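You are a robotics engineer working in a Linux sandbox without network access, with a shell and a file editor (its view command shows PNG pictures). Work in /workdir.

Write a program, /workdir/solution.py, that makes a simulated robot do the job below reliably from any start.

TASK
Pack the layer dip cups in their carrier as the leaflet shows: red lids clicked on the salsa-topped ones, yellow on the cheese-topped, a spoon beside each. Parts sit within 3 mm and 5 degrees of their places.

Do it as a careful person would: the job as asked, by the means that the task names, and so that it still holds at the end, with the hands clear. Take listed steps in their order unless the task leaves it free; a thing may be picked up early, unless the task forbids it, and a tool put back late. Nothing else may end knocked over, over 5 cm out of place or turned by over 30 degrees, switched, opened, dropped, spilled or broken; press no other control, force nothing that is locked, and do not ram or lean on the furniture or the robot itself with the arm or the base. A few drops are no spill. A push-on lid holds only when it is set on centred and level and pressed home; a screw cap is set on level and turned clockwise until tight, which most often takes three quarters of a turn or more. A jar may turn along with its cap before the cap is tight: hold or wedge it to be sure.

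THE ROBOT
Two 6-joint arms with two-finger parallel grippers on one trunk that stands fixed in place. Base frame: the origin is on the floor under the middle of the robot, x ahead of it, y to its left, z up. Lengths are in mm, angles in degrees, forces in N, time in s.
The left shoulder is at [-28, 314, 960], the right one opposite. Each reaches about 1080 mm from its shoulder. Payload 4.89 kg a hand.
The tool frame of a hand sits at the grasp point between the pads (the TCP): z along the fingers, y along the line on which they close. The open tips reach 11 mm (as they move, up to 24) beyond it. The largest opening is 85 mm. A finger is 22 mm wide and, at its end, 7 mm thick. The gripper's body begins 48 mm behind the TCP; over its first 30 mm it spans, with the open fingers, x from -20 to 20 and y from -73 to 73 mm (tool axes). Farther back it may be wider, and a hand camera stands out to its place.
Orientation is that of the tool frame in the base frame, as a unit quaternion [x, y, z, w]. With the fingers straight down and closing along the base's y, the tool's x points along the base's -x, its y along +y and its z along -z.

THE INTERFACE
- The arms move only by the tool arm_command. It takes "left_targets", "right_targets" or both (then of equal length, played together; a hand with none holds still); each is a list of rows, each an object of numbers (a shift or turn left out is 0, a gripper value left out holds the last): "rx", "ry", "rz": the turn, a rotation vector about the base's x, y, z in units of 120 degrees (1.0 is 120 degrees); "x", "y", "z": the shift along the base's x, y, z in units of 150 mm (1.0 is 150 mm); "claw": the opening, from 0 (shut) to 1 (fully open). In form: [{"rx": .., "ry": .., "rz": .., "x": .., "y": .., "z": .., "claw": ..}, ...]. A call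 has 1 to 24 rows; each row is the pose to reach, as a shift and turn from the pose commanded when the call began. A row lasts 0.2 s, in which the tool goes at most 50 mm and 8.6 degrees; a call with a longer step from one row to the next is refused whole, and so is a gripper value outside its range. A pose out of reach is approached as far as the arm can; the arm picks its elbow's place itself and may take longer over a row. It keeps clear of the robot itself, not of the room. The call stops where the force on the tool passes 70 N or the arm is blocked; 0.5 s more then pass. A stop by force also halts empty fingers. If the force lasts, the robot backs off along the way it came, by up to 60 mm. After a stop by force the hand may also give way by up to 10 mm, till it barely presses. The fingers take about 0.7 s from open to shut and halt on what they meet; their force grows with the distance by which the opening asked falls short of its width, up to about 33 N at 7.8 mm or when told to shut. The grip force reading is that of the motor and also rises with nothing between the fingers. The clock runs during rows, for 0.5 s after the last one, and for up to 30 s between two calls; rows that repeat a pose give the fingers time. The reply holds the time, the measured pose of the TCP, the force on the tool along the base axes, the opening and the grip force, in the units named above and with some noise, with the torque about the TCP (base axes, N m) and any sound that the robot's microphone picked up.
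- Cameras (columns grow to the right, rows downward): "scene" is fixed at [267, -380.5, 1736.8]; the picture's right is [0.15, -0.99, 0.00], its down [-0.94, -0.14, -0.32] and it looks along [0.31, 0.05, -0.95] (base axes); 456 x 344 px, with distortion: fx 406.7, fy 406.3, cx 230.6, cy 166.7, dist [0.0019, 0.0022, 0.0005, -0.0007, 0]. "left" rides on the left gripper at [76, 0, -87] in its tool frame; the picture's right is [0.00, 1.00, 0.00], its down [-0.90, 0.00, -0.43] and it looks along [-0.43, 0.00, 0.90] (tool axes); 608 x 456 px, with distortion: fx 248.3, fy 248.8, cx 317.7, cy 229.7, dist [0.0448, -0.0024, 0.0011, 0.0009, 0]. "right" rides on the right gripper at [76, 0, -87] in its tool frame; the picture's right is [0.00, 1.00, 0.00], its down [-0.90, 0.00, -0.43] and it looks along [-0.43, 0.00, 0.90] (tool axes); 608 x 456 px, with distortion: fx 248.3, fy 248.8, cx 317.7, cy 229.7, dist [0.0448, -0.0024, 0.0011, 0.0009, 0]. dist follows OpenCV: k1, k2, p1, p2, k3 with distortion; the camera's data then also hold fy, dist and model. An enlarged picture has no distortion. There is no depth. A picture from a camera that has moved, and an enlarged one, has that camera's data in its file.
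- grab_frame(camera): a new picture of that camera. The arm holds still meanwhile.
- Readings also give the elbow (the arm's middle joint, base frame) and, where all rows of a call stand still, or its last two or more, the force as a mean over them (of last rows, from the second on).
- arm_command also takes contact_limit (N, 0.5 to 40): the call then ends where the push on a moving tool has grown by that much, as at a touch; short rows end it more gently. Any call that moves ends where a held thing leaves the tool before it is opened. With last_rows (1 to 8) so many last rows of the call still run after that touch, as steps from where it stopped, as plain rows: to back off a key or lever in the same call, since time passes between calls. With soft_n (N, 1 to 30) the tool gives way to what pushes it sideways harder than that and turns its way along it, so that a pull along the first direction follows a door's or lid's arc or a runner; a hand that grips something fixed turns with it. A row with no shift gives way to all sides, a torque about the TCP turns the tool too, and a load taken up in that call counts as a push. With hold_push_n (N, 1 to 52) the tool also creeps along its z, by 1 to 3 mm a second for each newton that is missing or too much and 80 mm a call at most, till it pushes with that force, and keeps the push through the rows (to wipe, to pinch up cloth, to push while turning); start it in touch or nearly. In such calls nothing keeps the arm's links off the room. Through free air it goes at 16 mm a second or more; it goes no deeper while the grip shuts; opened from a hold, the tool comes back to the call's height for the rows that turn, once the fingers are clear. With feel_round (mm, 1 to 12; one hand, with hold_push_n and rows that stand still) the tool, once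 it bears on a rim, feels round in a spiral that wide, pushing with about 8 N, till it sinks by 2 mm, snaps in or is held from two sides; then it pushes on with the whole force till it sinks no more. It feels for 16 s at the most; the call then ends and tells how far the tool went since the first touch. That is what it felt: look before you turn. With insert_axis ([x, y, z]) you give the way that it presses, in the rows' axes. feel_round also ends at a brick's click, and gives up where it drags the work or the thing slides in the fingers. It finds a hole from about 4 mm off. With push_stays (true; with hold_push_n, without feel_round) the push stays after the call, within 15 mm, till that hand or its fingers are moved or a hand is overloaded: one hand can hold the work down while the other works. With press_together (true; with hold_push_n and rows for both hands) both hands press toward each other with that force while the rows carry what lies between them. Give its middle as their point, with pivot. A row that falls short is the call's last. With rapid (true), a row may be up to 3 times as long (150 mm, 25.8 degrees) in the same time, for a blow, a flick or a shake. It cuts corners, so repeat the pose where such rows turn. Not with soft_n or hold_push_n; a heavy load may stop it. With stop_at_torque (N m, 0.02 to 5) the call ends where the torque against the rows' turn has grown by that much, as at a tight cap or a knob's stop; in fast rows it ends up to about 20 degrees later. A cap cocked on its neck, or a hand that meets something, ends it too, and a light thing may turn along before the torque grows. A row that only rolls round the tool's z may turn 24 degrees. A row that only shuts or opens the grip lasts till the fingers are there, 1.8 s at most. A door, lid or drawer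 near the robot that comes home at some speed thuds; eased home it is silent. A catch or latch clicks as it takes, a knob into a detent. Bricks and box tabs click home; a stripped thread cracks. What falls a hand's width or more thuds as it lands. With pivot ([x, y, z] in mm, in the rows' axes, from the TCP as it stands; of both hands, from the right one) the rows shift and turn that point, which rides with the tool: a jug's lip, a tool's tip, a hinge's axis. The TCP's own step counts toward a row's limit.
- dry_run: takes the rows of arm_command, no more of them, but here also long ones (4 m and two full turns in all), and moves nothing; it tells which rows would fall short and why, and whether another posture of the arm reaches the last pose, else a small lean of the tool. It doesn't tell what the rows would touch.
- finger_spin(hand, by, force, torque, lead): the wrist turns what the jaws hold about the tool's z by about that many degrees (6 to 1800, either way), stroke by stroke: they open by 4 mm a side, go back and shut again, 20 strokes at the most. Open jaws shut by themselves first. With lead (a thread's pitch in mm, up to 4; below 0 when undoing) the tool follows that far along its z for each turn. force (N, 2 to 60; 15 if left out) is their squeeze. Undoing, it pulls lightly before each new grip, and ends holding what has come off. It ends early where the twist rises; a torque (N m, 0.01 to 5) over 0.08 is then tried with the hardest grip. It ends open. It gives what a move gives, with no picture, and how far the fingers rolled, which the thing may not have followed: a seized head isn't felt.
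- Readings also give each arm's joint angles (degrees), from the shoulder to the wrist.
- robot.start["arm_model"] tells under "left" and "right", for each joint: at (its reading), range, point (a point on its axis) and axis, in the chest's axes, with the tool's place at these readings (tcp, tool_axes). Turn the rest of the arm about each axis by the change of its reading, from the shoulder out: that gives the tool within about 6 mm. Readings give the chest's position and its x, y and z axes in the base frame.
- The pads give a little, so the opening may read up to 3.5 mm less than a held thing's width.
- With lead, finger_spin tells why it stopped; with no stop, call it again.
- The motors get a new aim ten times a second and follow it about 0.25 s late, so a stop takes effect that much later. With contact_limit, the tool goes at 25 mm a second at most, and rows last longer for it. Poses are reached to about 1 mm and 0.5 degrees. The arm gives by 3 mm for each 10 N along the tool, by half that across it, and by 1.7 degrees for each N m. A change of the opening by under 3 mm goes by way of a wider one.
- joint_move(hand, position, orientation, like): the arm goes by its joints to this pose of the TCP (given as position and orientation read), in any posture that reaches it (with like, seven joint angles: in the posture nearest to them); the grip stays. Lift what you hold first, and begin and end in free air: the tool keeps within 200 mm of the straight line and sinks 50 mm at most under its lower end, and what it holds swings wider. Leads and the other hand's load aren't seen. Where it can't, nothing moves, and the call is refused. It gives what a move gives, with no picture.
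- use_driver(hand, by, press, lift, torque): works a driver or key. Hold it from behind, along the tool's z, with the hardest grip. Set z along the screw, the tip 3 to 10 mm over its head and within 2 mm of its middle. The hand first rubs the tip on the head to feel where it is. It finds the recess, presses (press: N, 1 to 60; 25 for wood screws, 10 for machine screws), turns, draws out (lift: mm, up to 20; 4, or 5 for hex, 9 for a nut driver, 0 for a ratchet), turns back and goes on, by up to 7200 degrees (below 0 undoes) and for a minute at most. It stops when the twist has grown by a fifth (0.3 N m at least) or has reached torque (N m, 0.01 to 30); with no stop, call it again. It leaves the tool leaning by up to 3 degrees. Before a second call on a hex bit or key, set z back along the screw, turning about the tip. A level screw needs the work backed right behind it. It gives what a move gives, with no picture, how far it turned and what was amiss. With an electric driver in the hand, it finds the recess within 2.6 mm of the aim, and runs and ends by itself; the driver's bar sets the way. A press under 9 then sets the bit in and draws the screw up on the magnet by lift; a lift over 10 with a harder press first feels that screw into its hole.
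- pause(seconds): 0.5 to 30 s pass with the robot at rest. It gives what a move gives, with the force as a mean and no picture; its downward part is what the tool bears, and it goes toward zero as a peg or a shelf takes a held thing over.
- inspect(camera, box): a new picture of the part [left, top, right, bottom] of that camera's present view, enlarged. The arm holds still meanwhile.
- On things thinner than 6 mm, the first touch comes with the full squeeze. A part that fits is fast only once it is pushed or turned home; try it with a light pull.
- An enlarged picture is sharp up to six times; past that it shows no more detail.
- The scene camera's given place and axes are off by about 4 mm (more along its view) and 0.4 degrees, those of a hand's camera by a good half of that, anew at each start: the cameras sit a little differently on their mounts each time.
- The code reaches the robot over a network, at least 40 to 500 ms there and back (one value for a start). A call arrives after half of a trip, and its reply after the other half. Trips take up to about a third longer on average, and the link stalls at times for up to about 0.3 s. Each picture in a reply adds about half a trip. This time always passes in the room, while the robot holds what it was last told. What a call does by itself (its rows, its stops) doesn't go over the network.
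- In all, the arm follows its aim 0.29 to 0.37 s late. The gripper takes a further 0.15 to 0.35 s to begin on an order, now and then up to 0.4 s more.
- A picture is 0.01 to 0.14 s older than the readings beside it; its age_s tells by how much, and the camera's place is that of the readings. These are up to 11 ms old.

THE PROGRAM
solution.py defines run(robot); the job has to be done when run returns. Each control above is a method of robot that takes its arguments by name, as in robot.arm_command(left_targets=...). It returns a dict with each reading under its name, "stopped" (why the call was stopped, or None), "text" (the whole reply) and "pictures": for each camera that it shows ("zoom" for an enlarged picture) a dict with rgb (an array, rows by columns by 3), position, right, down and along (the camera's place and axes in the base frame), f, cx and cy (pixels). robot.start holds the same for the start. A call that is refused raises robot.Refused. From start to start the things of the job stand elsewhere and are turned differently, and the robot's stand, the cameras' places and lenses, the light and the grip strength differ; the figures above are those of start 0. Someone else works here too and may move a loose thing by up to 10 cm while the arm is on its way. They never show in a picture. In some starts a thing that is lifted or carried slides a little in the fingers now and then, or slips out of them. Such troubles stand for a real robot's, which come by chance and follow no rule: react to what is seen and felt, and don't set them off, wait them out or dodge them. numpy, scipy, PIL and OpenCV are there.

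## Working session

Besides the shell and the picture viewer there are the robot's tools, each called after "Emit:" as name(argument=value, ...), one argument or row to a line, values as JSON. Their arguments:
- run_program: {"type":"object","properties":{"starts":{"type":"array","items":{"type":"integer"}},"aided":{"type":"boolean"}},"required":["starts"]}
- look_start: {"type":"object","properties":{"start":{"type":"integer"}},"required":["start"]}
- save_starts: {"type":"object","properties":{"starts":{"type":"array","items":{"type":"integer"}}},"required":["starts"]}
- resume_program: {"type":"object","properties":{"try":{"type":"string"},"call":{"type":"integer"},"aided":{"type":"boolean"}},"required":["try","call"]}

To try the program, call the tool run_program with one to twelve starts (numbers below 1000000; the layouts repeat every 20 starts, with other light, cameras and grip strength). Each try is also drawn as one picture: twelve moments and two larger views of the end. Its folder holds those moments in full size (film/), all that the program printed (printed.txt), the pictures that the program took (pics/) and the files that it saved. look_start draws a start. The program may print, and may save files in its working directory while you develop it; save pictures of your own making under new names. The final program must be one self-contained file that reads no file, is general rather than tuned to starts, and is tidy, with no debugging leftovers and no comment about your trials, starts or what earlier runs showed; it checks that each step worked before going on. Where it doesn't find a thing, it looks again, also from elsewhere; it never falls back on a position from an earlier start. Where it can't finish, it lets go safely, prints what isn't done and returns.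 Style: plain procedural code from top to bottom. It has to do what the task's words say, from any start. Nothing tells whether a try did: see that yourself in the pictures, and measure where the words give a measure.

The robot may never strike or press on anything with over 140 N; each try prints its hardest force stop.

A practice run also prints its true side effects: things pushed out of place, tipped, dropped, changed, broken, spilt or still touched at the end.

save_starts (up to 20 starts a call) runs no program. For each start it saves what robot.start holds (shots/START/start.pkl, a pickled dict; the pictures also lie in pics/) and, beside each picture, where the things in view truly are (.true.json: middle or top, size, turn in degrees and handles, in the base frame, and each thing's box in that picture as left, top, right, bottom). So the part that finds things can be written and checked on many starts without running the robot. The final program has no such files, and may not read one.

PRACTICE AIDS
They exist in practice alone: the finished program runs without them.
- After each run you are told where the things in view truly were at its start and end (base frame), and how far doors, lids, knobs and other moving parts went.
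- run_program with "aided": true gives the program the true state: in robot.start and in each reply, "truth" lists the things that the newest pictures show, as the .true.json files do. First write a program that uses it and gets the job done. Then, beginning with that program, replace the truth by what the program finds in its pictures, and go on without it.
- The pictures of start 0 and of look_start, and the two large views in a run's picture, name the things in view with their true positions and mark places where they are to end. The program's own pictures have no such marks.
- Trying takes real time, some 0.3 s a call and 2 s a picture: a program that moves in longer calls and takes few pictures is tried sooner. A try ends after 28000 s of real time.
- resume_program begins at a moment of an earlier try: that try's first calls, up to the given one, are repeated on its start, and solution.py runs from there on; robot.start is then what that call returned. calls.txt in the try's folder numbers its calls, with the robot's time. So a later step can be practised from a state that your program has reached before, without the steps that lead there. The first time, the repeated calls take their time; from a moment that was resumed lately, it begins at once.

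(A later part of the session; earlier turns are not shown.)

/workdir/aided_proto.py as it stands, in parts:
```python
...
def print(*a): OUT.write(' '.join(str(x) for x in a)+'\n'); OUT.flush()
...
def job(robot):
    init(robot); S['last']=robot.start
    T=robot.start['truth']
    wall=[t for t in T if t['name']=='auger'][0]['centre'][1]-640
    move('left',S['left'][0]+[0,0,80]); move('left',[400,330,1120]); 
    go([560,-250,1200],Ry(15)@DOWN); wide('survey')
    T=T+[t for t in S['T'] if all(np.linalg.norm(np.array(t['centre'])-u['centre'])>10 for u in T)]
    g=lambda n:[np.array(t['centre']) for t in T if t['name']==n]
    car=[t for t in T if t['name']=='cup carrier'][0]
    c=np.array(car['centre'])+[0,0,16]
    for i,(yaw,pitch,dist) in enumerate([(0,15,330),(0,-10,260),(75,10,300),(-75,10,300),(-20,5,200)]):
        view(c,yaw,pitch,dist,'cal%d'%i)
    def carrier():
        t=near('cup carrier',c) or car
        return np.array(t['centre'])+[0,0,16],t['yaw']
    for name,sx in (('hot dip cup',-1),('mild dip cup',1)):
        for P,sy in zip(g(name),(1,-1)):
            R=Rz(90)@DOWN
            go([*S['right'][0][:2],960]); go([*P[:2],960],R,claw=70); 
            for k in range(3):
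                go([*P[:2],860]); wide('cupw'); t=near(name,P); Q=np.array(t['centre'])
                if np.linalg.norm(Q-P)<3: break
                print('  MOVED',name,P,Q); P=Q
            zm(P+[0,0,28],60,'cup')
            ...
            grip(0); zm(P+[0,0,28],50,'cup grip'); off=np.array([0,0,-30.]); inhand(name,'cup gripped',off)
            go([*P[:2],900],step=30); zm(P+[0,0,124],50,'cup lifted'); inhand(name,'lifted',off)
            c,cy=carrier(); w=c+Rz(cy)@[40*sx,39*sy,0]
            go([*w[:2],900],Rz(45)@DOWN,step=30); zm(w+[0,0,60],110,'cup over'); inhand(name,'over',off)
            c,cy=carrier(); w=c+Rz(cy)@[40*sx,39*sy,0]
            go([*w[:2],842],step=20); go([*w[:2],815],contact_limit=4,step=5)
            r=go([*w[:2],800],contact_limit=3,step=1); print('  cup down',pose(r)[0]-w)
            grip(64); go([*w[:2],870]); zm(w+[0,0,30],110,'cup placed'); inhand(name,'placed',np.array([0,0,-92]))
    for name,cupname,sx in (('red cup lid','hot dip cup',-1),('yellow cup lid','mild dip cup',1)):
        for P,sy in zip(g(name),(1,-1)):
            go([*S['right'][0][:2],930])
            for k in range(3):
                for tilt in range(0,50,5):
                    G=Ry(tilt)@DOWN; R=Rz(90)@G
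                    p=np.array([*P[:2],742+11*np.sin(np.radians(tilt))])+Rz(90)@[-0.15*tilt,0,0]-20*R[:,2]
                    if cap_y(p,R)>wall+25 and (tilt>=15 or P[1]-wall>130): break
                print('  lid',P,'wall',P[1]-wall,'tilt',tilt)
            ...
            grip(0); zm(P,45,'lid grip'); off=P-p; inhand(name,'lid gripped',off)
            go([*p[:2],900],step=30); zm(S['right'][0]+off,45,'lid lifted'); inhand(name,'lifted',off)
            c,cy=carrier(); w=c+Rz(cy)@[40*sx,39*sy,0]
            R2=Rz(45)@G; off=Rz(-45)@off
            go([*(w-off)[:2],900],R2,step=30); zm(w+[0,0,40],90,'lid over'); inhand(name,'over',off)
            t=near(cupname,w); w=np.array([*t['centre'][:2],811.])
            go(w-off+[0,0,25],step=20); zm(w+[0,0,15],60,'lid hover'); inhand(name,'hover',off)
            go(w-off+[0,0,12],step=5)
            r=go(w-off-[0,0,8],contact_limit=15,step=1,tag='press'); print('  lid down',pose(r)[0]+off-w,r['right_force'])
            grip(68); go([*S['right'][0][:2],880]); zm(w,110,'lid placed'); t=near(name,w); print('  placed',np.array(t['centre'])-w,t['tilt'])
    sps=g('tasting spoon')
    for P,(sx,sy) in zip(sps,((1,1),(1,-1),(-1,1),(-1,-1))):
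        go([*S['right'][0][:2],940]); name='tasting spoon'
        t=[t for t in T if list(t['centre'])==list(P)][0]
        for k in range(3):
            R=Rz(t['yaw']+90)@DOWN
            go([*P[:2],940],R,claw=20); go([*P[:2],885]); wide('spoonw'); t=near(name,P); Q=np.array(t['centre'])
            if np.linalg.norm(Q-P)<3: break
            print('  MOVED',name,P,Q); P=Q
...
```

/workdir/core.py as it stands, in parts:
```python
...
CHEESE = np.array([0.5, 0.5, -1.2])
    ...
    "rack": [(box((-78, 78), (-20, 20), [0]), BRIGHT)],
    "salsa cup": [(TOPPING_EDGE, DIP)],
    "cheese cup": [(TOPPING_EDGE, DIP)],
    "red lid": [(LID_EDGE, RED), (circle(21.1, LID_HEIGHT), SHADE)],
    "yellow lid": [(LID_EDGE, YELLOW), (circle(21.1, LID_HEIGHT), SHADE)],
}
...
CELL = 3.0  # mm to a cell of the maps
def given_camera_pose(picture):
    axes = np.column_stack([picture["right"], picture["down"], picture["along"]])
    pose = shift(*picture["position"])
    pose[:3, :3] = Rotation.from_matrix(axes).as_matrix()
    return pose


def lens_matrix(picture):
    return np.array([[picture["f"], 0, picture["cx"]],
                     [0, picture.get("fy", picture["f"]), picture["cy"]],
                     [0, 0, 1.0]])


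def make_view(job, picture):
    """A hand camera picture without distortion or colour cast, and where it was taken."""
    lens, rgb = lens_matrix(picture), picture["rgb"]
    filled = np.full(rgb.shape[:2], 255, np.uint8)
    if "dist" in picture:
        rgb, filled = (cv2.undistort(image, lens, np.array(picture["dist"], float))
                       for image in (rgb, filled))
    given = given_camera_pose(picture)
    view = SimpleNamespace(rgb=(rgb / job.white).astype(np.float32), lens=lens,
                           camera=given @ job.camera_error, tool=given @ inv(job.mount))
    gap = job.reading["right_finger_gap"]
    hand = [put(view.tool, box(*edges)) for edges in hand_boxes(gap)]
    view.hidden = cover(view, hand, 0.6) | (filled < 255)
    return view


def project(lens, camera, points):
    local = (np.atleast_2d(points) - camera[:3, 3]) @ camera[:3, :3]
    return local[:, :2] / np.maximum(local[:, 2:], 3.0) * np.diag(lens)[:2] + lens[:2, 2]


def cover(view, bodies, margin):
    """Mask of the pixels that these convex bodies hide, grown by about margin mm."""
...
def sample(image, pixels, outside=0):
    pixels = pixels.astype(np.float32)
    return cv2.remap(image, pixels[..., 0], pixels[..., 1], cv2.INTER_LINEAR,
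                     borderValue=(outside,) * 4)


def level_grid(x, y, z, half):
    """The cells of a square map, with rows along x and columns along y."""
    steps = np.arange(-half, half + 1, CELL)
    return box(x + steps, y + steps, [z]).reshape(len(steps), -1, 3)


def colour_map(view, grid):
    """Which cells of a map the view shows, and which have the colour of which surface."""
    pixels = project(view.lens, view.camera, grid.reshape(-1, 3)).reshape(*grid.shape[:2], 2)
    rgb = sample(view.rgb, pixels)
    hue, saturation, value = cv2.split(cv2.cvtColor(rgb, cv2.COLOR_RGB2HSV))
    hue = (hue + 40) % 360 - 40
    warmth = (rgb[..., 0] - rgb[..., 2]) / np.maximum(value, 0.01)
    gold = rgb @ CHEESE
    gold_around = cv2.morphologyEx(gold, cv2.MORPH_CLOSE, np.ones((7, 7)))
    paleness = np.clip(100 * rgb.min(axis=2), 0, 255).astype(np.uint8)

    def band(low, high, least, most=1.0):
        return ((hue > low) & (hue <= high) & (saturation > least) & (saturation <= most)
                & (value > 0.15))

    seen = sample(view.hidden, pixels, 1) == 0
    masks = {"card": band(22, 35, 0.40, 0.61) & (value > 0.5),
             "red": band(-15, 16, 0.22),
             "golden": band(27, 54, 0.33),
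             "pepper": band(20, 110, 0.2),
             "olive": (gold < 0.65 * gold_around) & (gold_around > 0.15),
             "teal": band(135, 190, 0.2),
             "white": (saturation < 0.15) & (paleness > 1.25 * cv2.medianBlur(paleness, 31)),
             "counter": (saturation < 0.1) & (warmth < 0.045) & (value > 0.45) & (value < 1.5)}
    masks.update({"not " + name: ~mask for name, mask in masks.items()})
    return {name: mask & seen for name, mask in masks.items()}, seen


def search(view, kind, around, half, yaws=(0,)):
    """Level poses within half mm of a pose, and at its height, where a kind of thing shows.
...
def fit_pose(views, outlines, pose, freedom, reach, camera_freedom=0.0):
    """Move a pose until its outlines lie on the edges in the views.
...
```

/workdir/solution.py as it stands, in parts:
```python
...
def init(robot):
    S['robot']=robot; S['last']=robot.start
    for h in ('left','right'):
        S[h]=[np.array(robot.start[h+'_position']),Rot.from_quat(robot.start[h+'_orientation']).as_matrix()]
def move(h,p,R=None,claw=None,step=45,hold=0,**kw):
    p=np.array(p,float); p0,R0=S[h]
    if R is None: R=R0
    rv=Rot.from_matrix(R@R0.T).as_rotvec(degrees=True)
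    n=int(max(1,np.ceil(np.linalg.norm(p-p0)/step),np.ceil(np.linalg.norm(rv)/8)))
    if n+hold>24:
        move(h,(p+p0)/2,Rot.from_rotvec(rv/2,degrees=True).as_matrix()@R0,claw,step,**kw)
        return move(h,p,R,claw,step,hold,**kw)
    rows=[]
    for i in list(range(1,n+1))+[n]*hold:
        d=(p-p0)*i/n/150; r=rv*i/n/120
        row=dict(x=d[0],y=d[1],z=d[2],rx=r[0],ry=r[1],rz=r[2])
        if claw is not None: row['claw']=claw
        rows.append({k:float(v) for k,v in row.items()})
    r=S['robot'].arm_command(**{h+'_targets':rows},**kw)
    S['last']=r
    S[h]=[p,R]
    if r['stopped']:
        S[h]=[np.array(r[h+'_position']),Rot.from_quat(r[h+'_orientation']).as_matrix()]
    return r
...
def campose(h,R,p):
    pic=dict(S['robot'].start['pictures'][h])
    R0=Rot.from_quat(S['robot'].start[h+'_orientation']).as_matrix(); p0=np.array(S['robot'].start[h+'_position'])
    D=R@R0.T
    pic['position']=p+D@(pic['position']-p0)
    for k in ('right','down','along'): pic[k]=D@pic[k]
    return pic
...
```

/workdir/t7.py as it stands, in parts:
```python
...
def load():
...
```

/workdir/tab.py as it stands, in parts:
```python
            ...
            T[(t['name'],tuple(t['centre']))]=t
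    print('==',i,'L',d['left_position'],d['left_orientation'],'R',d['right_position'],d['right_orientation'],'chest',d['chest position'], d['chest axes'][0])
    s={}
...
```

View /workdir/m.png

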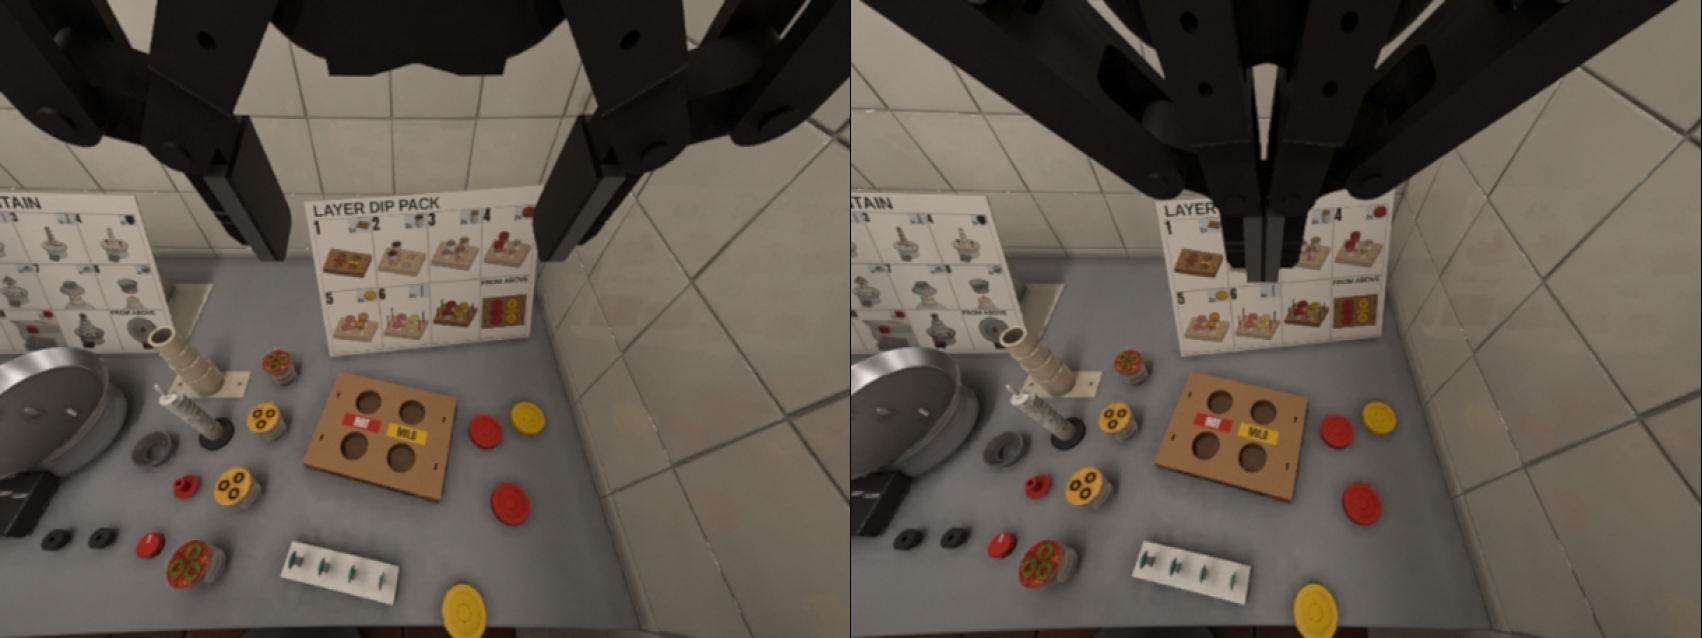

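```bash
cd /workdir && cat > src/a_head.py <<'EOF'
"""Pack four layer dip cups into their carrier, click their lids on and add a spoon to each.

The right arm does the work and its hand camera does the seeing. Lengths are in mm and
angles in degrees. A pose is a 4x4 matrix in the base frame.
"""
from types import SimpleNamespace

import cv2
import numpy as np
from numpy.linalg import inv, norm
from scipy.optimize import least_squares
from scipy.spatial.distance import cdist
from scipy.spatial.transform import Rotation

EOF
cat > src/b_geom.py <<'EOF'
# ---------------------------------------------------------------------------- geometry


def shift(x=0.0, y=0.0, z=0.0):
    pose = np.eye(4)
    pose[:3, 3] = x, y, z
    return pose


def turn(x=0.0, y=0.0, z=0.0):
    """Pose that turns by a rotation vector."""
    pose = np.eye(4)
    pose[:3, :3] = Rotation.from_rotvec([x, y, z], degrees=True).as_matrix()
    return pose


def nudge(six):
    return shift(*six[:3]) @ turn(*six[3:])


def put(pose, points):
    return np.asarray(points, float) @ pose[:3, :3].T + pose[:3, 3]


def turn_between(start, end):
    """Rotation vector, about the base axes, that leads from one pose to another."""
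    return Rotation.from_matrix(end[:3, :3] @ start[:3, :3].T).as_rotvec(degrees=True)


def heading(pose):
    return np.degrees(np.arctan2(pose[1, 0], pose[0, 0]))


def lean(pose):
    return np.degrees(np.arccos(min(abs(pose[2, 2]), 1)))


def apart(first, second):
    """Level distance between two poses."""
    return norm(first[:2, 3] - second[:2, 3])


def at_height(pose, z):
    return shift(z=z - pose[2, 3]) @ pose


def box(xs, ys, zs):
    return np.stack(np.meshgrid(xs, ys, zs, indexing="ij"), axis=-1).reshape(-1, 3).astype(float)


def circle(radius, z, x=0.0, y=0.0):
    angle = np.radians(np.arange(0, 360, 7.5))
    return np.c_[x + radius * np.cos(angle), y + radius * np.sin(angle), np.full(len(angle), z)]


def patch(half_x, half_y, z, step=2):
    """Points that fill a level rectangle."""
    return box(np.arange(-half_x, half_x + 1, step), np.arange(-half_y, half_y + 1, step), [z])


def disc(radius, z, step=2):
    points = patch(radius, radius, z, step)
    return points[norm(points[:, :2], axis=1) <= radius]


def frame(half_x, half_y, z):
    """Points along the sides of a level rectangle."""
    points = patch(half_x, half_y, z)
    return points[(np.abs(points[:, 0]) > half_x - 3) | (np.abs(points[:, 1]) > half_y - 3)]


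EOF
cat > src/c_parts.py <<'EOF'
# ---------------------------------------------------------------------------- the parts
# The carrier's and the spoon rack's pose is the middle of the top; x runs from the HOT to
# the MILD end, and along the rack. A cup's or lid's pose is the middle of its underside.
# A spoon's pose is the end of its handle, with z toward the bowl and x out of its hollow.

CUPS, LIDS = ("salsa cup", "cheese cup"), ("red lid", "yellow lid")
CARRIER_HEIGHT, SOCKET_DEPTH = 32.0, 28.0
WELLS = [(-40.0, 39.0), (-40.0, -39.0), (40.0, 39.0), (40.0, -39.0)]
SLOTS = [(-97.0, 39.0), (-97.0, -39.0), (97.0, 39.0), (97.0, -39.0)]
CUP_HEIGHT, TOPPING_HEIGHT = 68.0, 63.0
LID_HEIGHT, LID_SEAT = 14.0, 60.0
RACK_HEIGHT, RACK_DEPTH, RACK_SLOTS = 24.0, 20.0, [-57.0, -19.0, 19.0, 57.0]

# The height of the part that shows best, the width in the fingers, and their opening
# on the way to the thing and away from it.
CUP = SimpleNamespace(face=TOPPING_HEIGHT, width=(46, 54), wide=70, loose=64)
LID = SimpleNamespace(face=LID_HEIGHT, width=(54, 60), wide=74, loose=68)
SPOON = SimpleNamespace(face=50.0, width=(1.5, 6), wide=22, loose=14)
SIZES = {**dict.fromkeys(CUPS, CUP), **dict.fromkeys(LIDS, LID), "spoon": SPOON}

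# Points on the top of what the hand has to keep clear of.
TOPS = {"carrier": patch(112, 84, 0, 8),
        "rack": np.r_[patch(78, 20, 0, 6), box(np.arange(-63, 64, 6), (-9, 0, 9), [78])],
        "spoon": patch(4, 8, 98, 4),
        **dict.fromkeys(CUPS, np.r_[circle(26, CUP_HEIGHT), disc(24, CUP_HEIGHT, 8)]),
        **dict.fromkeys(LIDS, np.r_[circle(29, LID_HEIGHT), disc(24, LID_HEIGHT, 8)])}

# Weights on red, green and blue that make a surface stand out from what lies around it.
BROWN = np.array([1.0, 0.0, -1.0])
RED = np.array([1.0, -1.0, 0.0])
YELLOW = np.array([0.0, 1.0, -1.2])
GOLD = np.array([0.5, 0.5, -1.2])
TEAL = np.array([-1.0, 0.6, 0.4])
DIP = np.array([0.25, 0.0, -1.0])
BRIGHT = np.array([0.4, 0.4, 0.2])
SHADE = np.array([-1.0, 0.0, 0.0])

# Seen from the side of its x axis, a topping ends at its own far edge and at the near rim.
TOPPING_EDGE = np.r_[circle(24.85, TOPPING_HEIGHT)[12:37], np.roll(circle(25, 67.5), 12, 0)[:25]]
LID_EDGE = np.r_[circle(28.9, 0), circle(28.9, 11.5), circle(27.7, LID_HEIGHT)]
BOWL_EDGE = np.concatenate([circle(size, x)[:, ::-1] * (1, 9.3, 13) + (0, 0, 85) for size, x in
                            ((1, 1.75), (1, 1.15), (0.8, 0), (0.6, -0.85), (0.3, -1.7))])

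# An outline is a convex set of points and the weights that are higher inside than outside.
OUTLINES = {
    "carrier": [(box((-112, 112), (-84, 84), [0]), BROWN),
                (box((-73, -7), (-11, 11), [0]), RED),
                (box((7, 73), (-11, 11), [0]), YELLOW)]
    + [(circle(23.2, 0, x, y), -BROWN) for x, y in WELLS]
    + [(box((x - 2.3, x + 2.3), (y - 5.3, y + 5.3), [0]), -BROWN) for x, y in SLOTS],
    "rack": [(box((-78, 78), (-20, 20), [0]), BRIGHT)],
    "salsa cup": [(TOPPING_EDGE, DIP)],
    "cheese cup": [(TOPPING_EDGE, DIP)],
    "red lid": [(LID_EDGE, RED), (circle(21.1, LID_HEIGHT), SHADE)],
    "yellow lid": [(LID_EDGE, YELLOW), (circle(21.1, LID_HEIGHT), SHADE)],
    "spoon": [(box((-1.3, 1.3), (-4.5, 4.5), (24, 74)), TEAL), (BOWL_EDGE, TEAL)],
    "handle": [(box((-1.4, 1.4), (-4.5, 4.5), (0, 74)), TEAL)],
}

# A pattern tells a thing by zones: level points, their colours and the least share of them.
PATTERNS = {
    "carrier": [(frame(106, 78, 0), ["card"], 0.5),
                (frame(120, 92, 0), ["not card"], 0.5),
                (patch(30, 8, 0) - (40, 0, 0), ["red"], 0.0)],
    "rack": [(frame(74, 16, 0), ["white", "teal"], 0.65),
             (frame(84, 26, 0), ["not white"], 0.5),
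             (box(RACK_SLOTS, np.arange(-6, 7), [30]), ["teal"], 0.01)],
    "salsa cup": [(disc(22, TOPPING_HEIGHT), ["red", "pepper"], 0.65),
                  (disc(16, TOPPING_HEIGHT), ["pepper"], 0.25),
                  (circle(22, TOPPING_HEIGHT), ["red"], 0.35),
                  (circle(33, TOPPING_HEIGHT), ["counter"], 0.2)],
    "cheese cup": [(disc(22, TOPPING_HEIGHT), ["golden", "olive"], 0.75),
                   (disc(16, TOPPING_HEIGHT), ["olive"], 0.2),
                   (circle(21, TOPPING_HEIGHT), ["golden"], 0.65),
                   (circle(33, TOPPING_HEIGHT), ["counter"], 0.2)],
    "red lid": [(disc(26, LID_HEIGHT), ["red"], 0.88),
                (circle(38, LID_HEIGHT), ["counter"], 0.2)],
    "yellow lid": [(disc(26, LID_HEIGHT), ["golden"], 0.88),
                   (disc(16, LID_HEIGHT), ["not olive"], 0.85),
                   (circle(38, LID_HEIGHT), ["counter"], 0.2)],
}


def fingertip_reach(gap):
    """How far the fingertips stand beyond the tool point; they swing out as they close."""
    return np.sqrt(57.1 ** 2 - (gap / 2 - 4.9) ** 2) - 32.5


def hand_boxes(gap):
    """Boxes around the fingers, their links and the palm, in the tool frame."""
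    pad, tip = gap / 2, fingertip_reach(gap)
    boxes = [((-20, 20), (-45, 45), (-90, -48)), ((-38, 38), (-38, 38), (-90, -75))]
    for side in (-1, 1):
        boxes += [((-11, 11), (side * pad, side * (pad + 7)), (tip - 38, tip)),
                  ((-8, 8), (side * pad, side * (pad + 16)), (tip - 38, tip - 8)),
                  ((-20, 20), (side * pad, side * (pad + 20)), (tip - 55, tip - 38)),
                  ((-20, 20), (side * min(pad, 20), side * max(pad + 32, 62)), (-90, tip - 45))]
    return boxes


EOF
python - <<'EOF'
s=open('/workdir/src/d_vision.py').read()
s=s.replace('gold = rgb @ CHEESE','gold = rgb @ GOLD')
s=s.replace('''def project(lens''','''def look(job):
    return make_view(job, job.robot.grab_frame(camera="right")["pictures"]["right"])


def look_closely(job, point, half):
    """An enlarged view of what lies within about half mm of a point."""
    local = put(inv(hand_pose(job.reading) @ job.mount), point)
    local[2] = max(local[2], 30)
    lens, distortion = lens_matrix(job.picture), np.array(job.picture["dist"], float)
    pixel = cv2.projectPoints(local[None], np.zeros(3), np.zeros(3), lens, distortion)[0][0, 0]
    size = np.array(job.picture["rgb"].shape[1::-1])
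    extent = size * np.clip(half * lens[0, 0] / local[2] / size[0], 1 / 12, 0.49)
    pixel = np.clip(pixel, extent, size - extent)
    edges = [int(value) for value in (*(pixel - extent), *(pixel + extent))]
    return make_view(job, job.robot.inspect(camera="right", box=edges)["pictures"]["zoom"])


def project(lens''',1)
s+='''def fit(view, kind, starts, freedom, reach, enough=0.8):
    """The best fit of a kind of thing from several starting poses, and its share."""
    best = starts[0], 0.0
    for start in starts:
        toward = put(inv(start), view.camera[:3, 3])
        facing = turn(z=np.degrees(np.arctan2(toward[1], toward[0])) if kind in CUPS else 0)
        pose, share, _ = fit_pose([view], OUTLINES[kind], start @ facing, freedom, reach)
        if share > best[1]:
            best = pose @ inv(facing), share
        if share > enough:
            break
    return best


'''
open('/workdir/src/d_vision.py','w').write(s)
EOF
cat > src/e_moving.py <<'EOF'
# ---------------------------------------------------------------------------- moving

DOWN = turn(y=180)
TRAVEL_HEIGHT = 210.0  # of the tool point over the counter


class Stuck(Exception):
    """A step cannot be finished; the text says why."""


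def hand_pose(reading, hand="right"):
    pose = shift(*reading[hand + "_position"])
    pose[:3, :3] = Rotation.from_quat(reading[hand + "_orientation"]).as_matrix()
    return pose


def row(start, end, share=1.0):
    numbers = np.r_[(end - start)[:3, 3] / 150, turn_between(start, end) / 120] * share
    return dict(zip(("x", "y", "z", "rx", "ry", "rz"), numbers.tolist()))


def move(job, target, step=40.0, hand="right", **options):
    """Go straight to a pose in rows of step mm; returns why the arm stopped early, if it did."""
    start = hand_pose(job.reading, hand)
    count = 1 + int(max(norm((target - start)[:3, 3]) / step,
                        norm(turn_between(start, target)) / 8))
    for done in range(0, count, 23):
        rows = [row(start, target, k / count) for k in range(1, min(23, count - done) + 1)]
        job.reading = job.robot.arm_command(**{hand + "_targets": rows + rows[-1:]}, **options)
        if job.reading["stopped"]:
            break
    return job.reading["stopped"]


def settle(job, goal, held, tolerance):
    """Bring a pose that rides with the tool to a goal, to within a level tolerance."""
    move(job, goal @ inv(held), step=5, contact_limit=4)
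    for _ in range(6):
        tool = hand_pose(job.reading)
        miss = (goal - tool @ held)[:3, 3]
        if norm(miss[:2]) < tolerance or job.reading["stopped"]:
            break
        move(job, shift(*miss) @ tool, step=5, contact_limit=4)


def set_fingers(job, gap):
    job.reading = job.robot.arm_command(right_targets=[{"claw": gap / 85}])


def route(job, target):
    """Poses that lead up to the travel height and on to the place over a target."""
    height = job.counter + TRAVEL_HEIGHT
    return [at_height(pose, max(pose[2, 3], height)) for pose in (hand_pose(job.reading), target)]


def travel(job, target):
    for pose in route(job, target):
        if np.abs(pose - hand_pose(job.reading)).max() > 0.01:
            stopped = move(job, pose, step=25 if job.held else 40)
            if stopped:
                raise Stuck(stopped)


def rise(job, height):
    """Go straight up by some mm, gently at first."""
    tool = hand_pose(job.reading)
    return move(job, shift(z=height) @ tool, step=12)


def wrist_room(job, tool):
    """Distance to the wall from the wrist's housing, which stands out to the right."""
    wrist = put(tool, (0, 0, -242))
    x, y = (wrist - job.shoulder)[:2]
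    swing = np.arctan2(y, x) - np.arcsin(min(134 / np.hypot(x, y), 1))
    left = np.array([-np.sin(swing), np.cos(swing), 0])
    link = np.cross(tool[:3, 2], left)
    end = wrist - 100 * link / norm(link) - 187 * left
    return end[1] - 45 * abs(left[0]) - job.wall


def in_reach(job, target):
    """Whether the arm can go to a tool pose from above, with its wrist clear of the wall."""
    if wrist_room(job, target) < 25:
        return False
    rows = [row(hand_pose(job.reading), pose) for pose in route(job, target) + [target]]
    return "every row is in reach" in job.robot.dry_run(right_targets=rows)["text"]


def obstacles(job, besides):
    """Points on the tops of the known things, and high points over all else on the counter."""
    known = [put(job.carrier, TOPS["carrier"])]
    known += [put(job.carrier @ thing.pose, TOPS[thing.kind]) for thing in job.packed]
    known += [put(thing.pose, TOPS[thing.kind]) for thing in job.loose if thing is not besides]
    taken = ~job.clear & (job.grid[..., 0] > job.front)
    taken = cv2.morphologyEx(taken.astype(np.uint8), cv2.MORPH_OPEN, np.ones((4, 4)))
    return np.concatenate(known + [job.grid[::2, ::2][taken[::2, ::2] > 0] + (0, 0, 270)])


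def choose(job, tools, gap, besides=None):
    """Of these tool poses, one in reach that leaves the hand most room and leans least."""
    camera, wrist = ((55, 100), (-25, 25), (-115, -80)), ((-35, 35), (-35, 35), (-240, -110))
    hand = np.concatenate([box(*(np.linspace(*edge, 3) for edge in edges))
                           for edges in hand_boxes(gap) + [camera, wrist]])
    tops = obstacles(job, besides)
    tops = tops[norm(tops[:, :2] - tools[0][:2, 3], axis=1) < 200]

    def cost(tool):
        points = put(tool, hand)
        level, above = cdist(points[:, :2], tops[:, :2]), points[:, 2:] - tops[:, 2]
        room = np.hypot(level, np.maximum(above, 0)).min(axis=1, initial=np.inf)
        room = np.minimum(room, points[:, 1] - job.wall)
        return (np.sum(np.maximum(1 - room / 18, 0) ** 2) + 0.1 * lean(tool)
                + 0.003 * abs(heading(tool @ DOWN) - 30))

    usable = [tool for tool in tools if abs(heading(tool @ DOWN)) < 150]
    for tool in sorted(usable, key=cost):
        if in_reach(job, tool):
            return tool
    raise Stuck("it is out of reach")


EOF
cat > src/f_finding.py <<'EOF'
# ---------------------------------------------------------------------------- finding

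WORK_AREA = (560.0, -310.0)  # middle of the part of the counter that the arm reaches
OVERVIEWS = [shift(345, -290, 1290) @ turn(y=-9) @ DOWN,
             shift(560, -250, 1200) @ turn(y=15) @ DOWN,
             shift(480, -80, 1220) @ turn(z=-25) @ turn(y=-5) @ DOWN,
             shift(680, -200, 1180) @ turn(z=60) @ turn(y=20) @ DOWN]
LEVEL = (4, 4, 0, 0, 0, 0)  # freedom of a round thing that stands on the counter
LEVEL_TURNING = (5, 5, 0, 0, 0, 3)


def balance_white(job, view, points):
    """Take the colour at these points of the counter as neutral."""
    pixels = project(view.lens, view.camera, points)[None]
    colour = np.median(sample(view.rgb, pixels)[sample(view.hidden, pixels, 1) == 0], axis=0)
    job.white = job.white * colour
    view.rgb /= colour


def carrier_body(job):
    return put(job.carrier, box((-112, 112), (-84, 84), (-CARRIER_HEIGHT, 0)))


def hide_contents(job, view):
    """Leave what the packed and the held things cover out of a view."""
    placed = [(thing.kind, job.carrier @ thing.pose) for thing in job.packed]
    if job.held:
        placed.append((job.held.kind, view.tool @ job.held.pose))
    bodies = [put(pose, np.r_[TOPS[kind], TOPS[kind] * (0.9, 0.9, 0)]) for kind, pose in placed]
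    view.hidden |= cover(view, bodies, 2.0)


def find_carrier(job):
    """Look for the carrier from one overview after another; returns the view that shows it."""
    for overview in OVERVIEWS:
        travel(job, shift(*overview[:3, 3]) @ level_with(job, overview))
        view = look(job)
        if job.carrier is None:
            balance_white(job, view, patch(240, 240, job.counter, 10) + (*WORK_AREA, 0))
            yaws = np.arange(-180, 180, 5)
        else:
            yaws = heading(job.carrier) + np.arange(-80, 81, 5)
        top = shift(*WORK_AREA, job.counter + CARRIER_HEIGHT)
        for guess in search(view, "carrier", top, 360, yaws):
            pose, share = fit(look_closely(job, guess[:3, 3], 190), "carrier", [guess],
                              LEVEL_TURNING, 10)
            if share > 0.3:
                job.carrier = pose
                return view
    raise Stuck("the carrier is not to be seen")


def level_with(job, overview):
    """The tool's orientation for an overview; a hand that holds something keeps its own."""
    pose = hand_pose(job.reading) if job.held else overview
    return shift(*-pose[:3, 3]) @ pose


def check_carrier(job, view):
    """Measure the carrier again in a view; False if it is no longer about where it was."""
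    hide_contents(job, view)
    pose, share = fit(view, "carrier", [job.carrier], LEVEL_TURNING, 5)
    if share > 0.55:
        job.carrier = pose
    return share > 0.55


def note_counter(job, view):
    """Mark where a view shows the counter bare, and find the wall and the front edge by it."""
    job.clear |= colour_map(view, job.grid)[0]["counter"]
    row, column = np.round((job.carrier[:2, 3] - job.grid[0, 0, :2]) / CELL).astype(int)
    span = int(200 / CELL)
    across = job.clear[max(row - span, 0):row + span, :column].mean(axis=0)
    along = job.clear[:row, max(column - span, 0):column + span].mean(axis=1)
    job.wall = job.grid[0, np.flatnonzero(np.r_[True, across < 0.12])[-1], 1]
    job.front = job.grid[np.flatnonzero(np.r_[True, along < 0.12])[-1], 0, 0] + 10


def calibrate(job):
    """Measure the camera's error on its mount, and the counter's height, on the carrier."""
    views = []
    for yaw, tilt, distance in ((0, 15, 360), (0, -10, 340), (75, 10, 340), (-75, 10, 340),
                                (-20, 5, 300)):
        sight = turn(z=yaw) @ turn(y=tilt) @ DOWN @ job.mount[:, :] @ turn(x=7)
        camera = shift(*(job.carrier - sight)[:3, 3]) @ sight @ shift(z=-distance)
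        tool = camera @ turn(x=-7) @ inv(job.mount)
        if in_reach(job, tool):
            travel(job, tool)
            note_counter(job, look(job))
            views.append(look_closely(job, job.carrier[:3, 3], 150))
    if len(views) < 3:
        return False
    pose, share, error = fit_pose(views, OUTLINES["carrier"], job.carrier, (5, 5, 8, 0, 0, 3), 8, 3)
    if share > 0.8:
        job.carrier, job.camera_error = pose, job.camera_error @ error
        job.counter = pose[2, 3] - CARRIER_HEIGHT
    return share > 0.8


def spoons_in(view, rack):
    """The rack's slots over which a view shows a spoon."""
    slots = []
    for x in RACK_SLOTS:
        grids = [level_grid(*put(rack, (x, 0, z)), 6) for z in (30, 45, 60, 70)]
        if all(colour_map(view, grid)[0]["teal"].any() for grid in grids):
            slots.append(x)
    return slots


def note_loose(job, view, around, half):
    """List the cups, the lids and the rack that a view shows within half mm of a pose."""
    view.hidden |= cover(view, [carrier_body(job)], 0)
    hide_contents(job, view)
    for kind in CUPS + LIDS + ("rack",):
        is_rack = kind == "rack"
        level = at_height(around, job.counter + RACK_HEIGHT * is_rack)
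        for guess in search(view, kind, level, half, np.arange(-180, 0, 5) if is_rack else (0,)):
            pose, share = fit(view, kind, [guess], LEVEL_TURNING if is_rack else LEVEL, 10)
            if share > 0.6:
                job.loose = [thing for thing in job.loose if apart(thing.pose, pose) > 40
                             and not thing.kind == kind == "rack"]
                job.loose.append(SimpleNamespace(kind=kind, pose=pose))
                job.clear |= footprint(job, put(pose, TOPS[kind]))


def footprint(job, points):
    """The cells of the counter's map under and just around a thing."""
    cells = np.round((points[:, :2] - job.grid[0, 0, :2]) / CELL).astype(np.int32)
    hull = cv2.convexHull(cells[:, ::-1].copy())
    mask = cv2.fillConvexPoly(np.zeros(job.clear.shape, np.uint8), hull, 1)
    return cv2.dilate(mask, np.ones((9, 9))) > 0


def survey(job, overview):
    """Look over the work area from one overview, piece by piece."""
    travel(job, overview)
    note_counter(job, look(job))
    for x, y, z in box((-230, 0, 230), (-170, 170), [job.counter]) + (*WORK_AREA, 0):
        note_loose(job, look_closely(job, (x, y, z), 210), shift(x, y, z), 210)


def find_loose(job, kind):
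    """A loose thing of a kind, looked for from one overview after another if none is known."""
    for overview in [None] + OVERVIEWS:
        if overview is not None:
            survey(job, overview)
        things = [thing for thing in job.loose if thing.kind == kind]
        if things:
            return things[0]
    raise Stuck(f"no {kind} is to be seen")


def still_there(job, thing):
    """Measure a loose thing again from nearby; if it has been moved, look around for it."""
    is_rack = thing.kind == "rack"
    middle = put(thing.pose, (0, 0, 20 if is_rack else SIZES[thing.kind].face))
    view = look_closely(job, middle, 120 if is_rack else 70)
    start = at_height(thing.pose, job.counter + RACK_HEIGHT * is_rack)
    pose, share = fit(view, thing.kind, [start], LEVEL_TURNING if is_rack else LEVEL, 6)
    if share > 0.6 and apart(pose, start) < 6:
        thing.pose, thing.view = pose, view
        return True
    job.loose = [other for other in job.loose if other is not thing]
    travel(job, hand_pose(job.reading))
    note_loose(job, look(job), thing.pose, 150)
    return False


def get_ready(job):
    """Park the left hand, then find the carrier, the camera's error and the loose things."""
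    left = hand_pose(job.reading, "left")
    for pose in (at_height(left, 1130), shift(400, 330, 1130) @ DOWN):
        if move(job, pose, hand="left"):
            raise Stuck("the left arm cannot move aside")
    for _ in range(3):
        view = find_carrier(job)
        balance_white(job, view, put(job.carrier, frame(140, 112, -CARRIER_HEIGHT)))
        job.clear |= footprint(job, carrier_body(job))
        note_counter(job, view)
        survey(job, hand_pose(job.reading))
        if calibrate(job):
            return
    raise Stuck("the carrier cannot be measured")


EOF
cat > src/g_steps.py <<'EOF'
# ---------------------------------------------------------------------------- picking up

ATTEMPTS = 6
YAWS, TILTS = range(-90, 121, 15), (0, 12, 24, 35, -12, -24)


def holding(job):
    least, most = SIZES[job.held.kind].width
    return least < job.reading["right_finger_gap"] < most


def let_go(job, gap):
    job.held = None
    set_fingers(job, gap)


def close_in(job, thing, tool, gap):
    """Bring the open fingers to a tool pose at a loose thing; False if it is not there."""
    grip = inv(thing.pose) @ tool
    travel(job, tool)
    set_fingers(job, gap)
    if not still_there(job, thing):
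        return False
    settle(job, at_height(thing.pose @ grip, job.counter + TRAVEL_HEIGHT), np.eye(4), 2.0)
    if move(job, thing.pose @ grip, step=5, contact_limit=4):
        travel(job, tool)
        note_loose(job, look(job), thing.pose, 150)
        return False
    if not still_there(job, thing):
        return False
    settle(job, thing.pose @ grip, np.eye(4), 0.8)
    return True


def take(job, kind, pose):
    """Shut the fingers on the thing at this pose and lift it; False if it is not held then."""
    set_fingers(job, 0)
    job.held = SimpleNamespace(kind=kind, pose=inv(hand_pose(job.reading)) @ pose, origin=pose)
    job.held.pose[1, 3] = 0
    if holding(job) and not rise(job, 45) and holding(job):
        return True
    let_go(job, SIZES[kind].wide)
    return False


def fetch_round(job, kind):
    """Pick up a cup by its rim, or a lid with the fingertips just over the counter."""
    thing = find_loose(job, kind)
    tools = []
    for yaw in YAWS:
        for tilt in TILTS:
            grip = turn(y=tilt) @ DOWN
            if kind in CUPS:
                grip = shift(z=CUP_HEIGHT - 9) @ grip
            else:
                tips = 2 + 11 * np.sin(np.radians(abs(tilt)))
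                grip = shift(-0.15 * tilt, 0, tips) @ grip @ shift(z=-20)
            tools.append(shift(*thing.pose[:3, 3]) @ turn(z=yaw) @ grip)
    tool = choose(job, tools, SIZES[kind].wide, thing)
    if not close_in(job, thing, tool, SIZES[kind].wide):
        return False
    if not take(job, kind, shift(*thing.pose[:3, 3]) @ turn(z=heading(tool @ DOWN))):
        return False
    job.loose = [other for other in job.loose if other is not thing]
    return True


def leaning(pose):
    """Poses that a spoon can have in a slot, from its upright pose there."""
    return [pose @ shift(z=12) @ turn(y=angle) @ shift(z=-12) for angle in (3, -3, 0)]


def fetch_spoon(job):
    """Pick a spoon out of the rack by its bowl."""
    rack = find_loose(job, "rack")
    over = rack.pose @ shift(z=100) @ turn(z=90 if abs(heading(rack.pose) + 90) < 90 else -90)
    travel(job, choose(job, [over @ turn(y=tilt) @ DOWN for tilt in TILTS], SPOON.wide, rack))
    if not still_there(job, rack):
        return False
    slots = spoons_in(rack.view, rack.pose)
    if not slots:
        raise Stuck("no spoon is left in the rack")
    place = shift(slots[0], 0, -RACK_DEPTH)
    bowl = shift(*put(rack.pose @ place, (0, 0, 88))) @ turn(z=heading(over))
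    tool = choose(job, [bowl @ turn(y=tilt) @ DOWN for tilt in TILTS], SPOON.wide, rack)
    if not close_in(job, rack, tool, SPOON.wide):
        return False
    view = look_closely(job, put(rack.pose @ place, (0, 0, 65)), 50)
    facings = [rack.pose @ place @ turn(z=yaw) for yaw in (0, 180)]
    shares = [fit(view, "spoon", leaning(pose), (1, 1, 0, 2, 2, 0), 3)[1] for pose in facings]
    return take(job, "spoon", facings[np.argmax(shares)])


# ---------------------------------------------------------------------------- packing


def measure_held(job):
    """See how the held thing sits in the fingers, as it may have slid; returns the view."""
    if not holding(job):
        raise Stuck("it slipped out of the fingers")
    kind, pose = job.held.kind, hand_pose(job.reading) @ job.held.pose
    if kind == "spoon":
        view = look_closely(job, pose[:3, 3], 60)
        starts = [pose @ shift(y=y) for y in (0, 5, -5, 10, -10, 15, -15)]
        pose, share = fit(view, "handle", starts, (1.5, 4, 0, 0, 2, 0), 3.5, 0.93)
    else:
        view = look_closely(job, put(pose, (0, 0, SIZES[kind].face)), 65)
        view.hidden[:] = 0
        starts = [pose @ shift(x, 0, z) for z in (0, -7, -14) for x in (0, 7, -7)]
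        pose, share = fit(view, kind, starts, (4, 1, 4, 0, 4 if kind in CUPS else 1.5, 0), 5)
    if share > 0.55:
        job.held.pose = inv(view.tool) @ pose
    return view


def bring_over(job, place, yaws, height):
    """Carry the held thing to some mm over its place, given in the carrier's frame.

    Returns the place, turned by the one of these yaws that suits the hand.
    """
    for _ in range(3):
        tools = [job.carrier @ place @ turn(z=yaw) @ inv(job.held.pose) for yaw in yaws]
        tool = choose(job, tools, SIZES[job.held.kind].loose)
        turned = inv(job.carrier) @ tool @ job.held.pose
        travel(job, tool)
        if check_carrier(job, look_closely(job, put(job.carrier, place[:3, 3] / 2), 150)):
            hover = job.carrier @ turned @ shift(z=height + 20)
            if move(job, hover @ inv(job.held.pose), step=5, contact_limit=4):
                raise Stuck("something is in the way")
            measure_held(job)
            settle(job, job.carrier @ turned @ shift(z=height), job.held.pose, 0.6)
            return turned
        find_carrier(job)
    raise Stuck("the carrier cannot be measured")


def lower(job, goal, step, force):
    """Lower the held thing till it bears with some force; returns its height over the goal."""
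    tool = hand_pose(job.reading)
    drop = (tool @ job.held.pose - goal)[2, 3] + 3 + force / 3
    move(job, shift(z=-drop) @ tool, step=step, contact_limit=force)
    return (hand_pose(job.reading) @ job.held.pose - goal)[2, 3]


def feel_in(job, force):
    """Feel round on a rim till the held thing sinks in."""
    job.reading = job.robot.arm_command(right_targets=[{"z": 0.0}] * 2, hold_push_n=force,
                                        feel_round=4, insert_axis=[0.0, 0.0, -1.0])


def seat_cup(job, place):
    """Stand the held cup in its well; False if it does not reach the bottom."""
    place = bring_over(job, place, range(0, 360, 15), SOCKET_DEPTH + 6)
    return abs(lower(job, job.carrier @ place, 2, 3)) < 3


def seat_lid(job, place):
    """Press the held lid on its cup; False if it does not click."""
    place = bring_over(job, place, range(0, 360, 15), CUP_HEIGHT - LID_SEAT + 4)
    lower(job, job.carrier @ place, 1, 15)
    if "snap" not in job.reading["text"]:
        feel_in(job, 20)
    return "snap" in job.reading["text"]


def seat_spoon(job, place):
    """Slide the held spoon's handle into its slot; False if it stays on the rim."""
    place = bring_over(job, place, [0], SOCKET_DEPTH + 4)
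    for attempt in range(4):
        check_carrier(job, measure_held(job))
        settle(job, job.carrier @ place @ shift(z=SOCKET_DEPTH + 3), job.held.pose, 0.35)
        height = lower(job, job.carrier @ place, 1.5, 2.5)
        if height > SOCKET_DEPTH - 6 and attempt > 1:
            feel_in(job, 5)
            height = lower(job, job.carrier @ place, 1.5, 2.5)
        if height < SOCKET_DEPTH - 6:
            return True
        job.held.pose = job.held.pose @ shift(z=SOCKET_DEPTH - height)
        rise(job, 6)
    return False


def check_packed(job, kind, place):
    """Look at a thing that was let go; returns its pose in the carrier if it sits right."""
    goal = job.carrier @ place
    view = look_closely(job, put(goal, (0, 0, SIZES[kind].face)), 110)
    starts = leaning(goal) if kind == "spoon" else [goal]
    pose, share = fit(view, kind, starts, (1.5, 1.5, 2, 2, 2, 0), 4)
    if share < 0.4 or lean(pose) > 5 or norm((pose - goal)[:3, 3]) > 3:
        return None
    view.hidden |= cover(view, [put(pose, np.r_[TOPS[kind], TOPS[kind] * (0.9, 0.9, 0)])], 2.0)
    check_carrier(job, view)
    return inv(job.carrier) @ pose


def put_back(job):
    """Set a thing that could not be packed down where it came from."""
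    thing = job.held
    if holding(job):
        tool = thing.origin @ inv(thing.pose)
        travel(job, tool)
        move(job, shift(z=-3) @ tool, step=3, contact_limit=3)
    let_go(job, SIZES[thing.kind].loose)
    travel(job, hand_pose(job.reading))


def pack(job, kind, place):
    """Bring a thing to its place in the carrier; returns its pose there, or None."""
    seat = seat_cup if kind in CUPS else seat_lid if kind in LIDS else seat_spoon
    trouble = "it could not be picked up"
    for _ in range(ATTEMPTS):
        try:
            if not job.held and not (fetch_spoon(job) if kind == "spoon" else fetch_round(job, kind)):
                continue
            if not seat(job, place):
                trouble = "it would not go in"
                rise(job, 30)
                continue
            let_go(job, SIZES[kind].loose)
            rise(job, 65)
            pose = check_packed(job, kind, place)
            if pose is not None:
                job.packed.append(SimpleNamespace(kind=kind, pose=pose))
                return pose
            trouble = "it does not sit right"
            break
        except Stuck as error:
            trouble = str(error)
            if job.held and not holding(job):
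                let_go(job, SIZES[kind].wide)
    if job.held:
        put_back(job)
    print(f"Not done: a {kind} is not in its place, as {trouble}.")
    return None


def run(robot):
    start = robot.start
    picture = start["pictures"]["right"]
    grid = level_grid(*WORK_AREA, 740.0, 480)
    job = SimpleNamespace(
        robot=robot, reading=start, picture=picture, white=np.full(3, 128.0),
        mount=inv(hand_pose(start)) @ given_camera_pose(picture), camera_error=np.eye(4),
        shoulder=np.add(start["chest position"], start["arm_model"]["right"]["point"][0]),
        counter=740.0, grid=grid, clear=np.zeros(grid.shape[:2], bool), wall=None, front=None,
        carrier=None, loose=[], packed=[], held=None)
    try:
        get_ready(job)
        cups = [pack(job, CUPS[x > 0], shift(x, y, -SOCKET_DEPTH)) for x, y in WELLS]
        for (x, y), cup in zip(WELLS, cups):
            if cup is None:
                print(f"Not done: a {LIDS[x > 0]} has no cup to go on.")
            else:
                top = put(cup, (0, 0, TOPPING_HEIGHT))
                pack(job, LIDS[x > 0], shift(top[0], top[1], LID_SEAT - SOCKET_DEPTH))
        for x, y in SLOTS:
            pack(job, "spoon", shift(x, y, -SOCKET_DEPTH))
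        travel(job, OVERVIEWS[1])
    except Stuck as error:
        print(f"Not done: the packing was given up, as {error}.")
EOF
cat > dev.py <<'EOF'

# ---- development harness
import pickle, traceback, time as _time
np.set_printoptions(precision=1, suppress=True, linewidth=220)
_OUT = open('out.txt', 'w'); _LOG = []; _S = dict(depth=0, truth=[], job=None)
def _say(*a):
    _OUT.write(f"{_S['job'].reading['time'] if _S['job'] else 0:6.1f} " + '  ' * _S['depth'] + ' '.join(str(x) for x in a) + '\n'); _OUT.flush()
_NM = {'salsa cup': ('hot dip cup', 34), 'cheese cup': ('mild dip cup', 34), 'red lid': ('red cup lid', 7), 'yellow lid': ('yellow cup lid', 7), 'spoon': ('tasting spoon', 49), 'handle': ('tasting spoon', 49), 'carrier': ('cup carrier', -16), 'rack': ('spoon rest', -12)}
def _vs(kind, pose):
    n, h = _NM[kind]; c = put(pose, (0, 0, h)); ts = [t for t in _S['truth'] if t['name'] == n]
    if not ts: return ''
    t = min(ts, key=lambda t: norm(c - t['centre']))
    return f"err {c - t['centre']} truetilt {t['tilt']}" + (f" dyaw {heading(pose) - t['yaw']:.0f}" if h in (49, -16, -12) else '')
def _show(x):
    if isinstance(x, np.ndarray) and x.shape == (4, 4):
        return f"<{x[:3, 3]} h{heading(x @ DOWN if x[2, 2] < 0 else x):.0f} l{lean(x):.1f}>"
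    if isinstance(x, SimpleNamespace): return getattr(x, 'kind', '.')
    if isinstance(x, (list, range)): return '[..]'
    if isinstance(x, float): return f'{x:.2f}'
    return str(x)[:90]
def _wrap(name, enter=True):
    f = globals()[name]
    def g(*a, **k):
        if a and hasattr(a[0], 'robot'): _S['job'] = a[0]
        if enter: _say(name, *[_show(x) for x in a[1:]])
        _S['depth'] += enter
        try: r = f(*a, **k)
        except Stuck as e:
            _say('STUCK', e); raise
        finally: _S['depth'] -= enter
        job = _S['job']
        if name == 'fit': _say('fit', a[1], _show(r[0]), f'share {r[1]:.2f}', _vs(a[1], r[0]), f'pic{len(_LOG) - 1}'); _LOG[-1].setdefault('fits', []).append((a[1], r[0], r[1], a[2], a[3], a[4]))
        elif name == 'note_counter': _say('wall', job.wall, 'front', job.front)
        elif name == 'settle': _say('settle miss', (a[1] - hand_pose(job.reading) @ a[2])[:3, 3])
        elif name == 'measure_held': _say('held', job.held.pose[:3, 3], turn_between(DOWN, job.held.pose), 'gap', job.reading['right_finger_gap'])
        elif name == 'take': _say('->', r, 'gap', job.reading['right_finger_gap'])
        elif name == 'get_ready': _say('loose', [(t.kind, t.pose[:2, 3]) for t in job.loose], 'counter', job.counter, 'cam', job.camera_error[:3, 3]); _S['map'] = job.clear.copy()
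        elif r is not None and not isinstance(r, SimpleNamespace): _say('->' if enter else name, _show(r) if not isinstance(r, list) else r)
        return r
    globals()[name] = g
for _n in 'get_ready find_carrier calibrate survey pack fetch_round fetch_spoon close_in take seat_cup seat_lid seat_spoon check_packed put_back feel_in'.split() + _EXTRA: _wrap(_n)
for _n in 'fit choose note_counter settle measure_held lower spoons_in'.split(): _wrap(_n, False)
class _Robot:
    def __init__(s, r): s.r = r; s.start = r.start; s.Refused = r.Refused
    def __getattr__(s, n):
        def g(**k):
            x = getattr(s.r, n)(**k)
            if x.get('pictures'):
                _S['truth'] = x.get('truth', []); job = _S['job']
                _LOG.append(dict(pic=list(x['pictures'].values())[0], read={a: b for a, b in job.reading.items() if a.startswith('right')}, truth=_S['truth'], white=job.white.copy(), camera_error=job.camera_error, mount=job.mount, counter=job.counter, carrier=job.carrier))
            elif n != 'dry_run':
                for l in x['text'].split('\n'):
                    if l and not l.startswith(('left', 'right_', 'right joints', 'chest', 'time', 'truth')): _say('NOTE', l[:200], x.get('right_force'))
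            return x
        return g
_run = run
def run(robot):
    t = _time.process_time()
    try: _run(_Robot(robot))
    except Exception: _say(traceback.format_exc()); raise
    finally:
        _say('cpu', _time.process_time() - t, 'pics', len(_LOG))
        for e in _LOG: e['pic'] = {k: v for k, v in e['pic'].items()}
        pickle.dump((_LOG, _S.get('map')), open('log.pkl', 'wb'))
EOF
cat > build.sh <<'EOF'
cat src/[a-z]_*.py > core.py
if [ "$1" = final ]; then cp core.py solution.py; else (cat core.py; echo "_EXTRA = '$EXTRA'.split()"; cat dev.py) > solution.py; fi
EOF
sh build.sh; python -c "
from core import *
import pickle
st=pickle.load(open('shots/0/start.pkl','rb')); m=inv(hand_pose(st))@given_camera_pose(st['pictures']['right'])
np.set_printoptions(precision=2,suppress=True)
for yaw, tilt, distance in ((0, 15, 360), (0, -10, 340), (75, 10, 340), (-75, 10, 340),(-20, 5, 300)):
    sight = turn(z=yaw) @ turn(y=tilt) @ DOWN @ m @ turn(x=7)
    camera = shift(*(shift(600,-300,772) - sight)[:3, 3]) @ sight @ shift(z=-distance)
    tool = camera @ turn(x=-7) @ inv(m)
    print(tool[:3,3], put(inv(tool@m),(600,-300,772)), inv(tool)[:3,:3]@sight[:3,2])
"; python -m pyflakes core.py 2>/dev/null; df -h /workdir | tail -1
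```

```text
[ 628.87 -300.07 1027.49] [  0.   -43.87 357.32] [-0.32  0.    0.95]
[ 527.72 -300.07  998.17] [  0.   -41.44 337.47] [-0.32  0.    0.95]
[ 602.51 -290.9  1009.26] [  0.   -41.44 337.47] [-0.32  0.    0.95]
[ 602.38 -309.13 1009.26] [ -0.   -41.44 337.47] [-0.32  0.    0.95]
[ 598.14 -299.39  970.27] [  0.   -36.56 297.76] [-0.32  0.    0.95]
/dev/vda        252G  3.0G   79G   4% /
```

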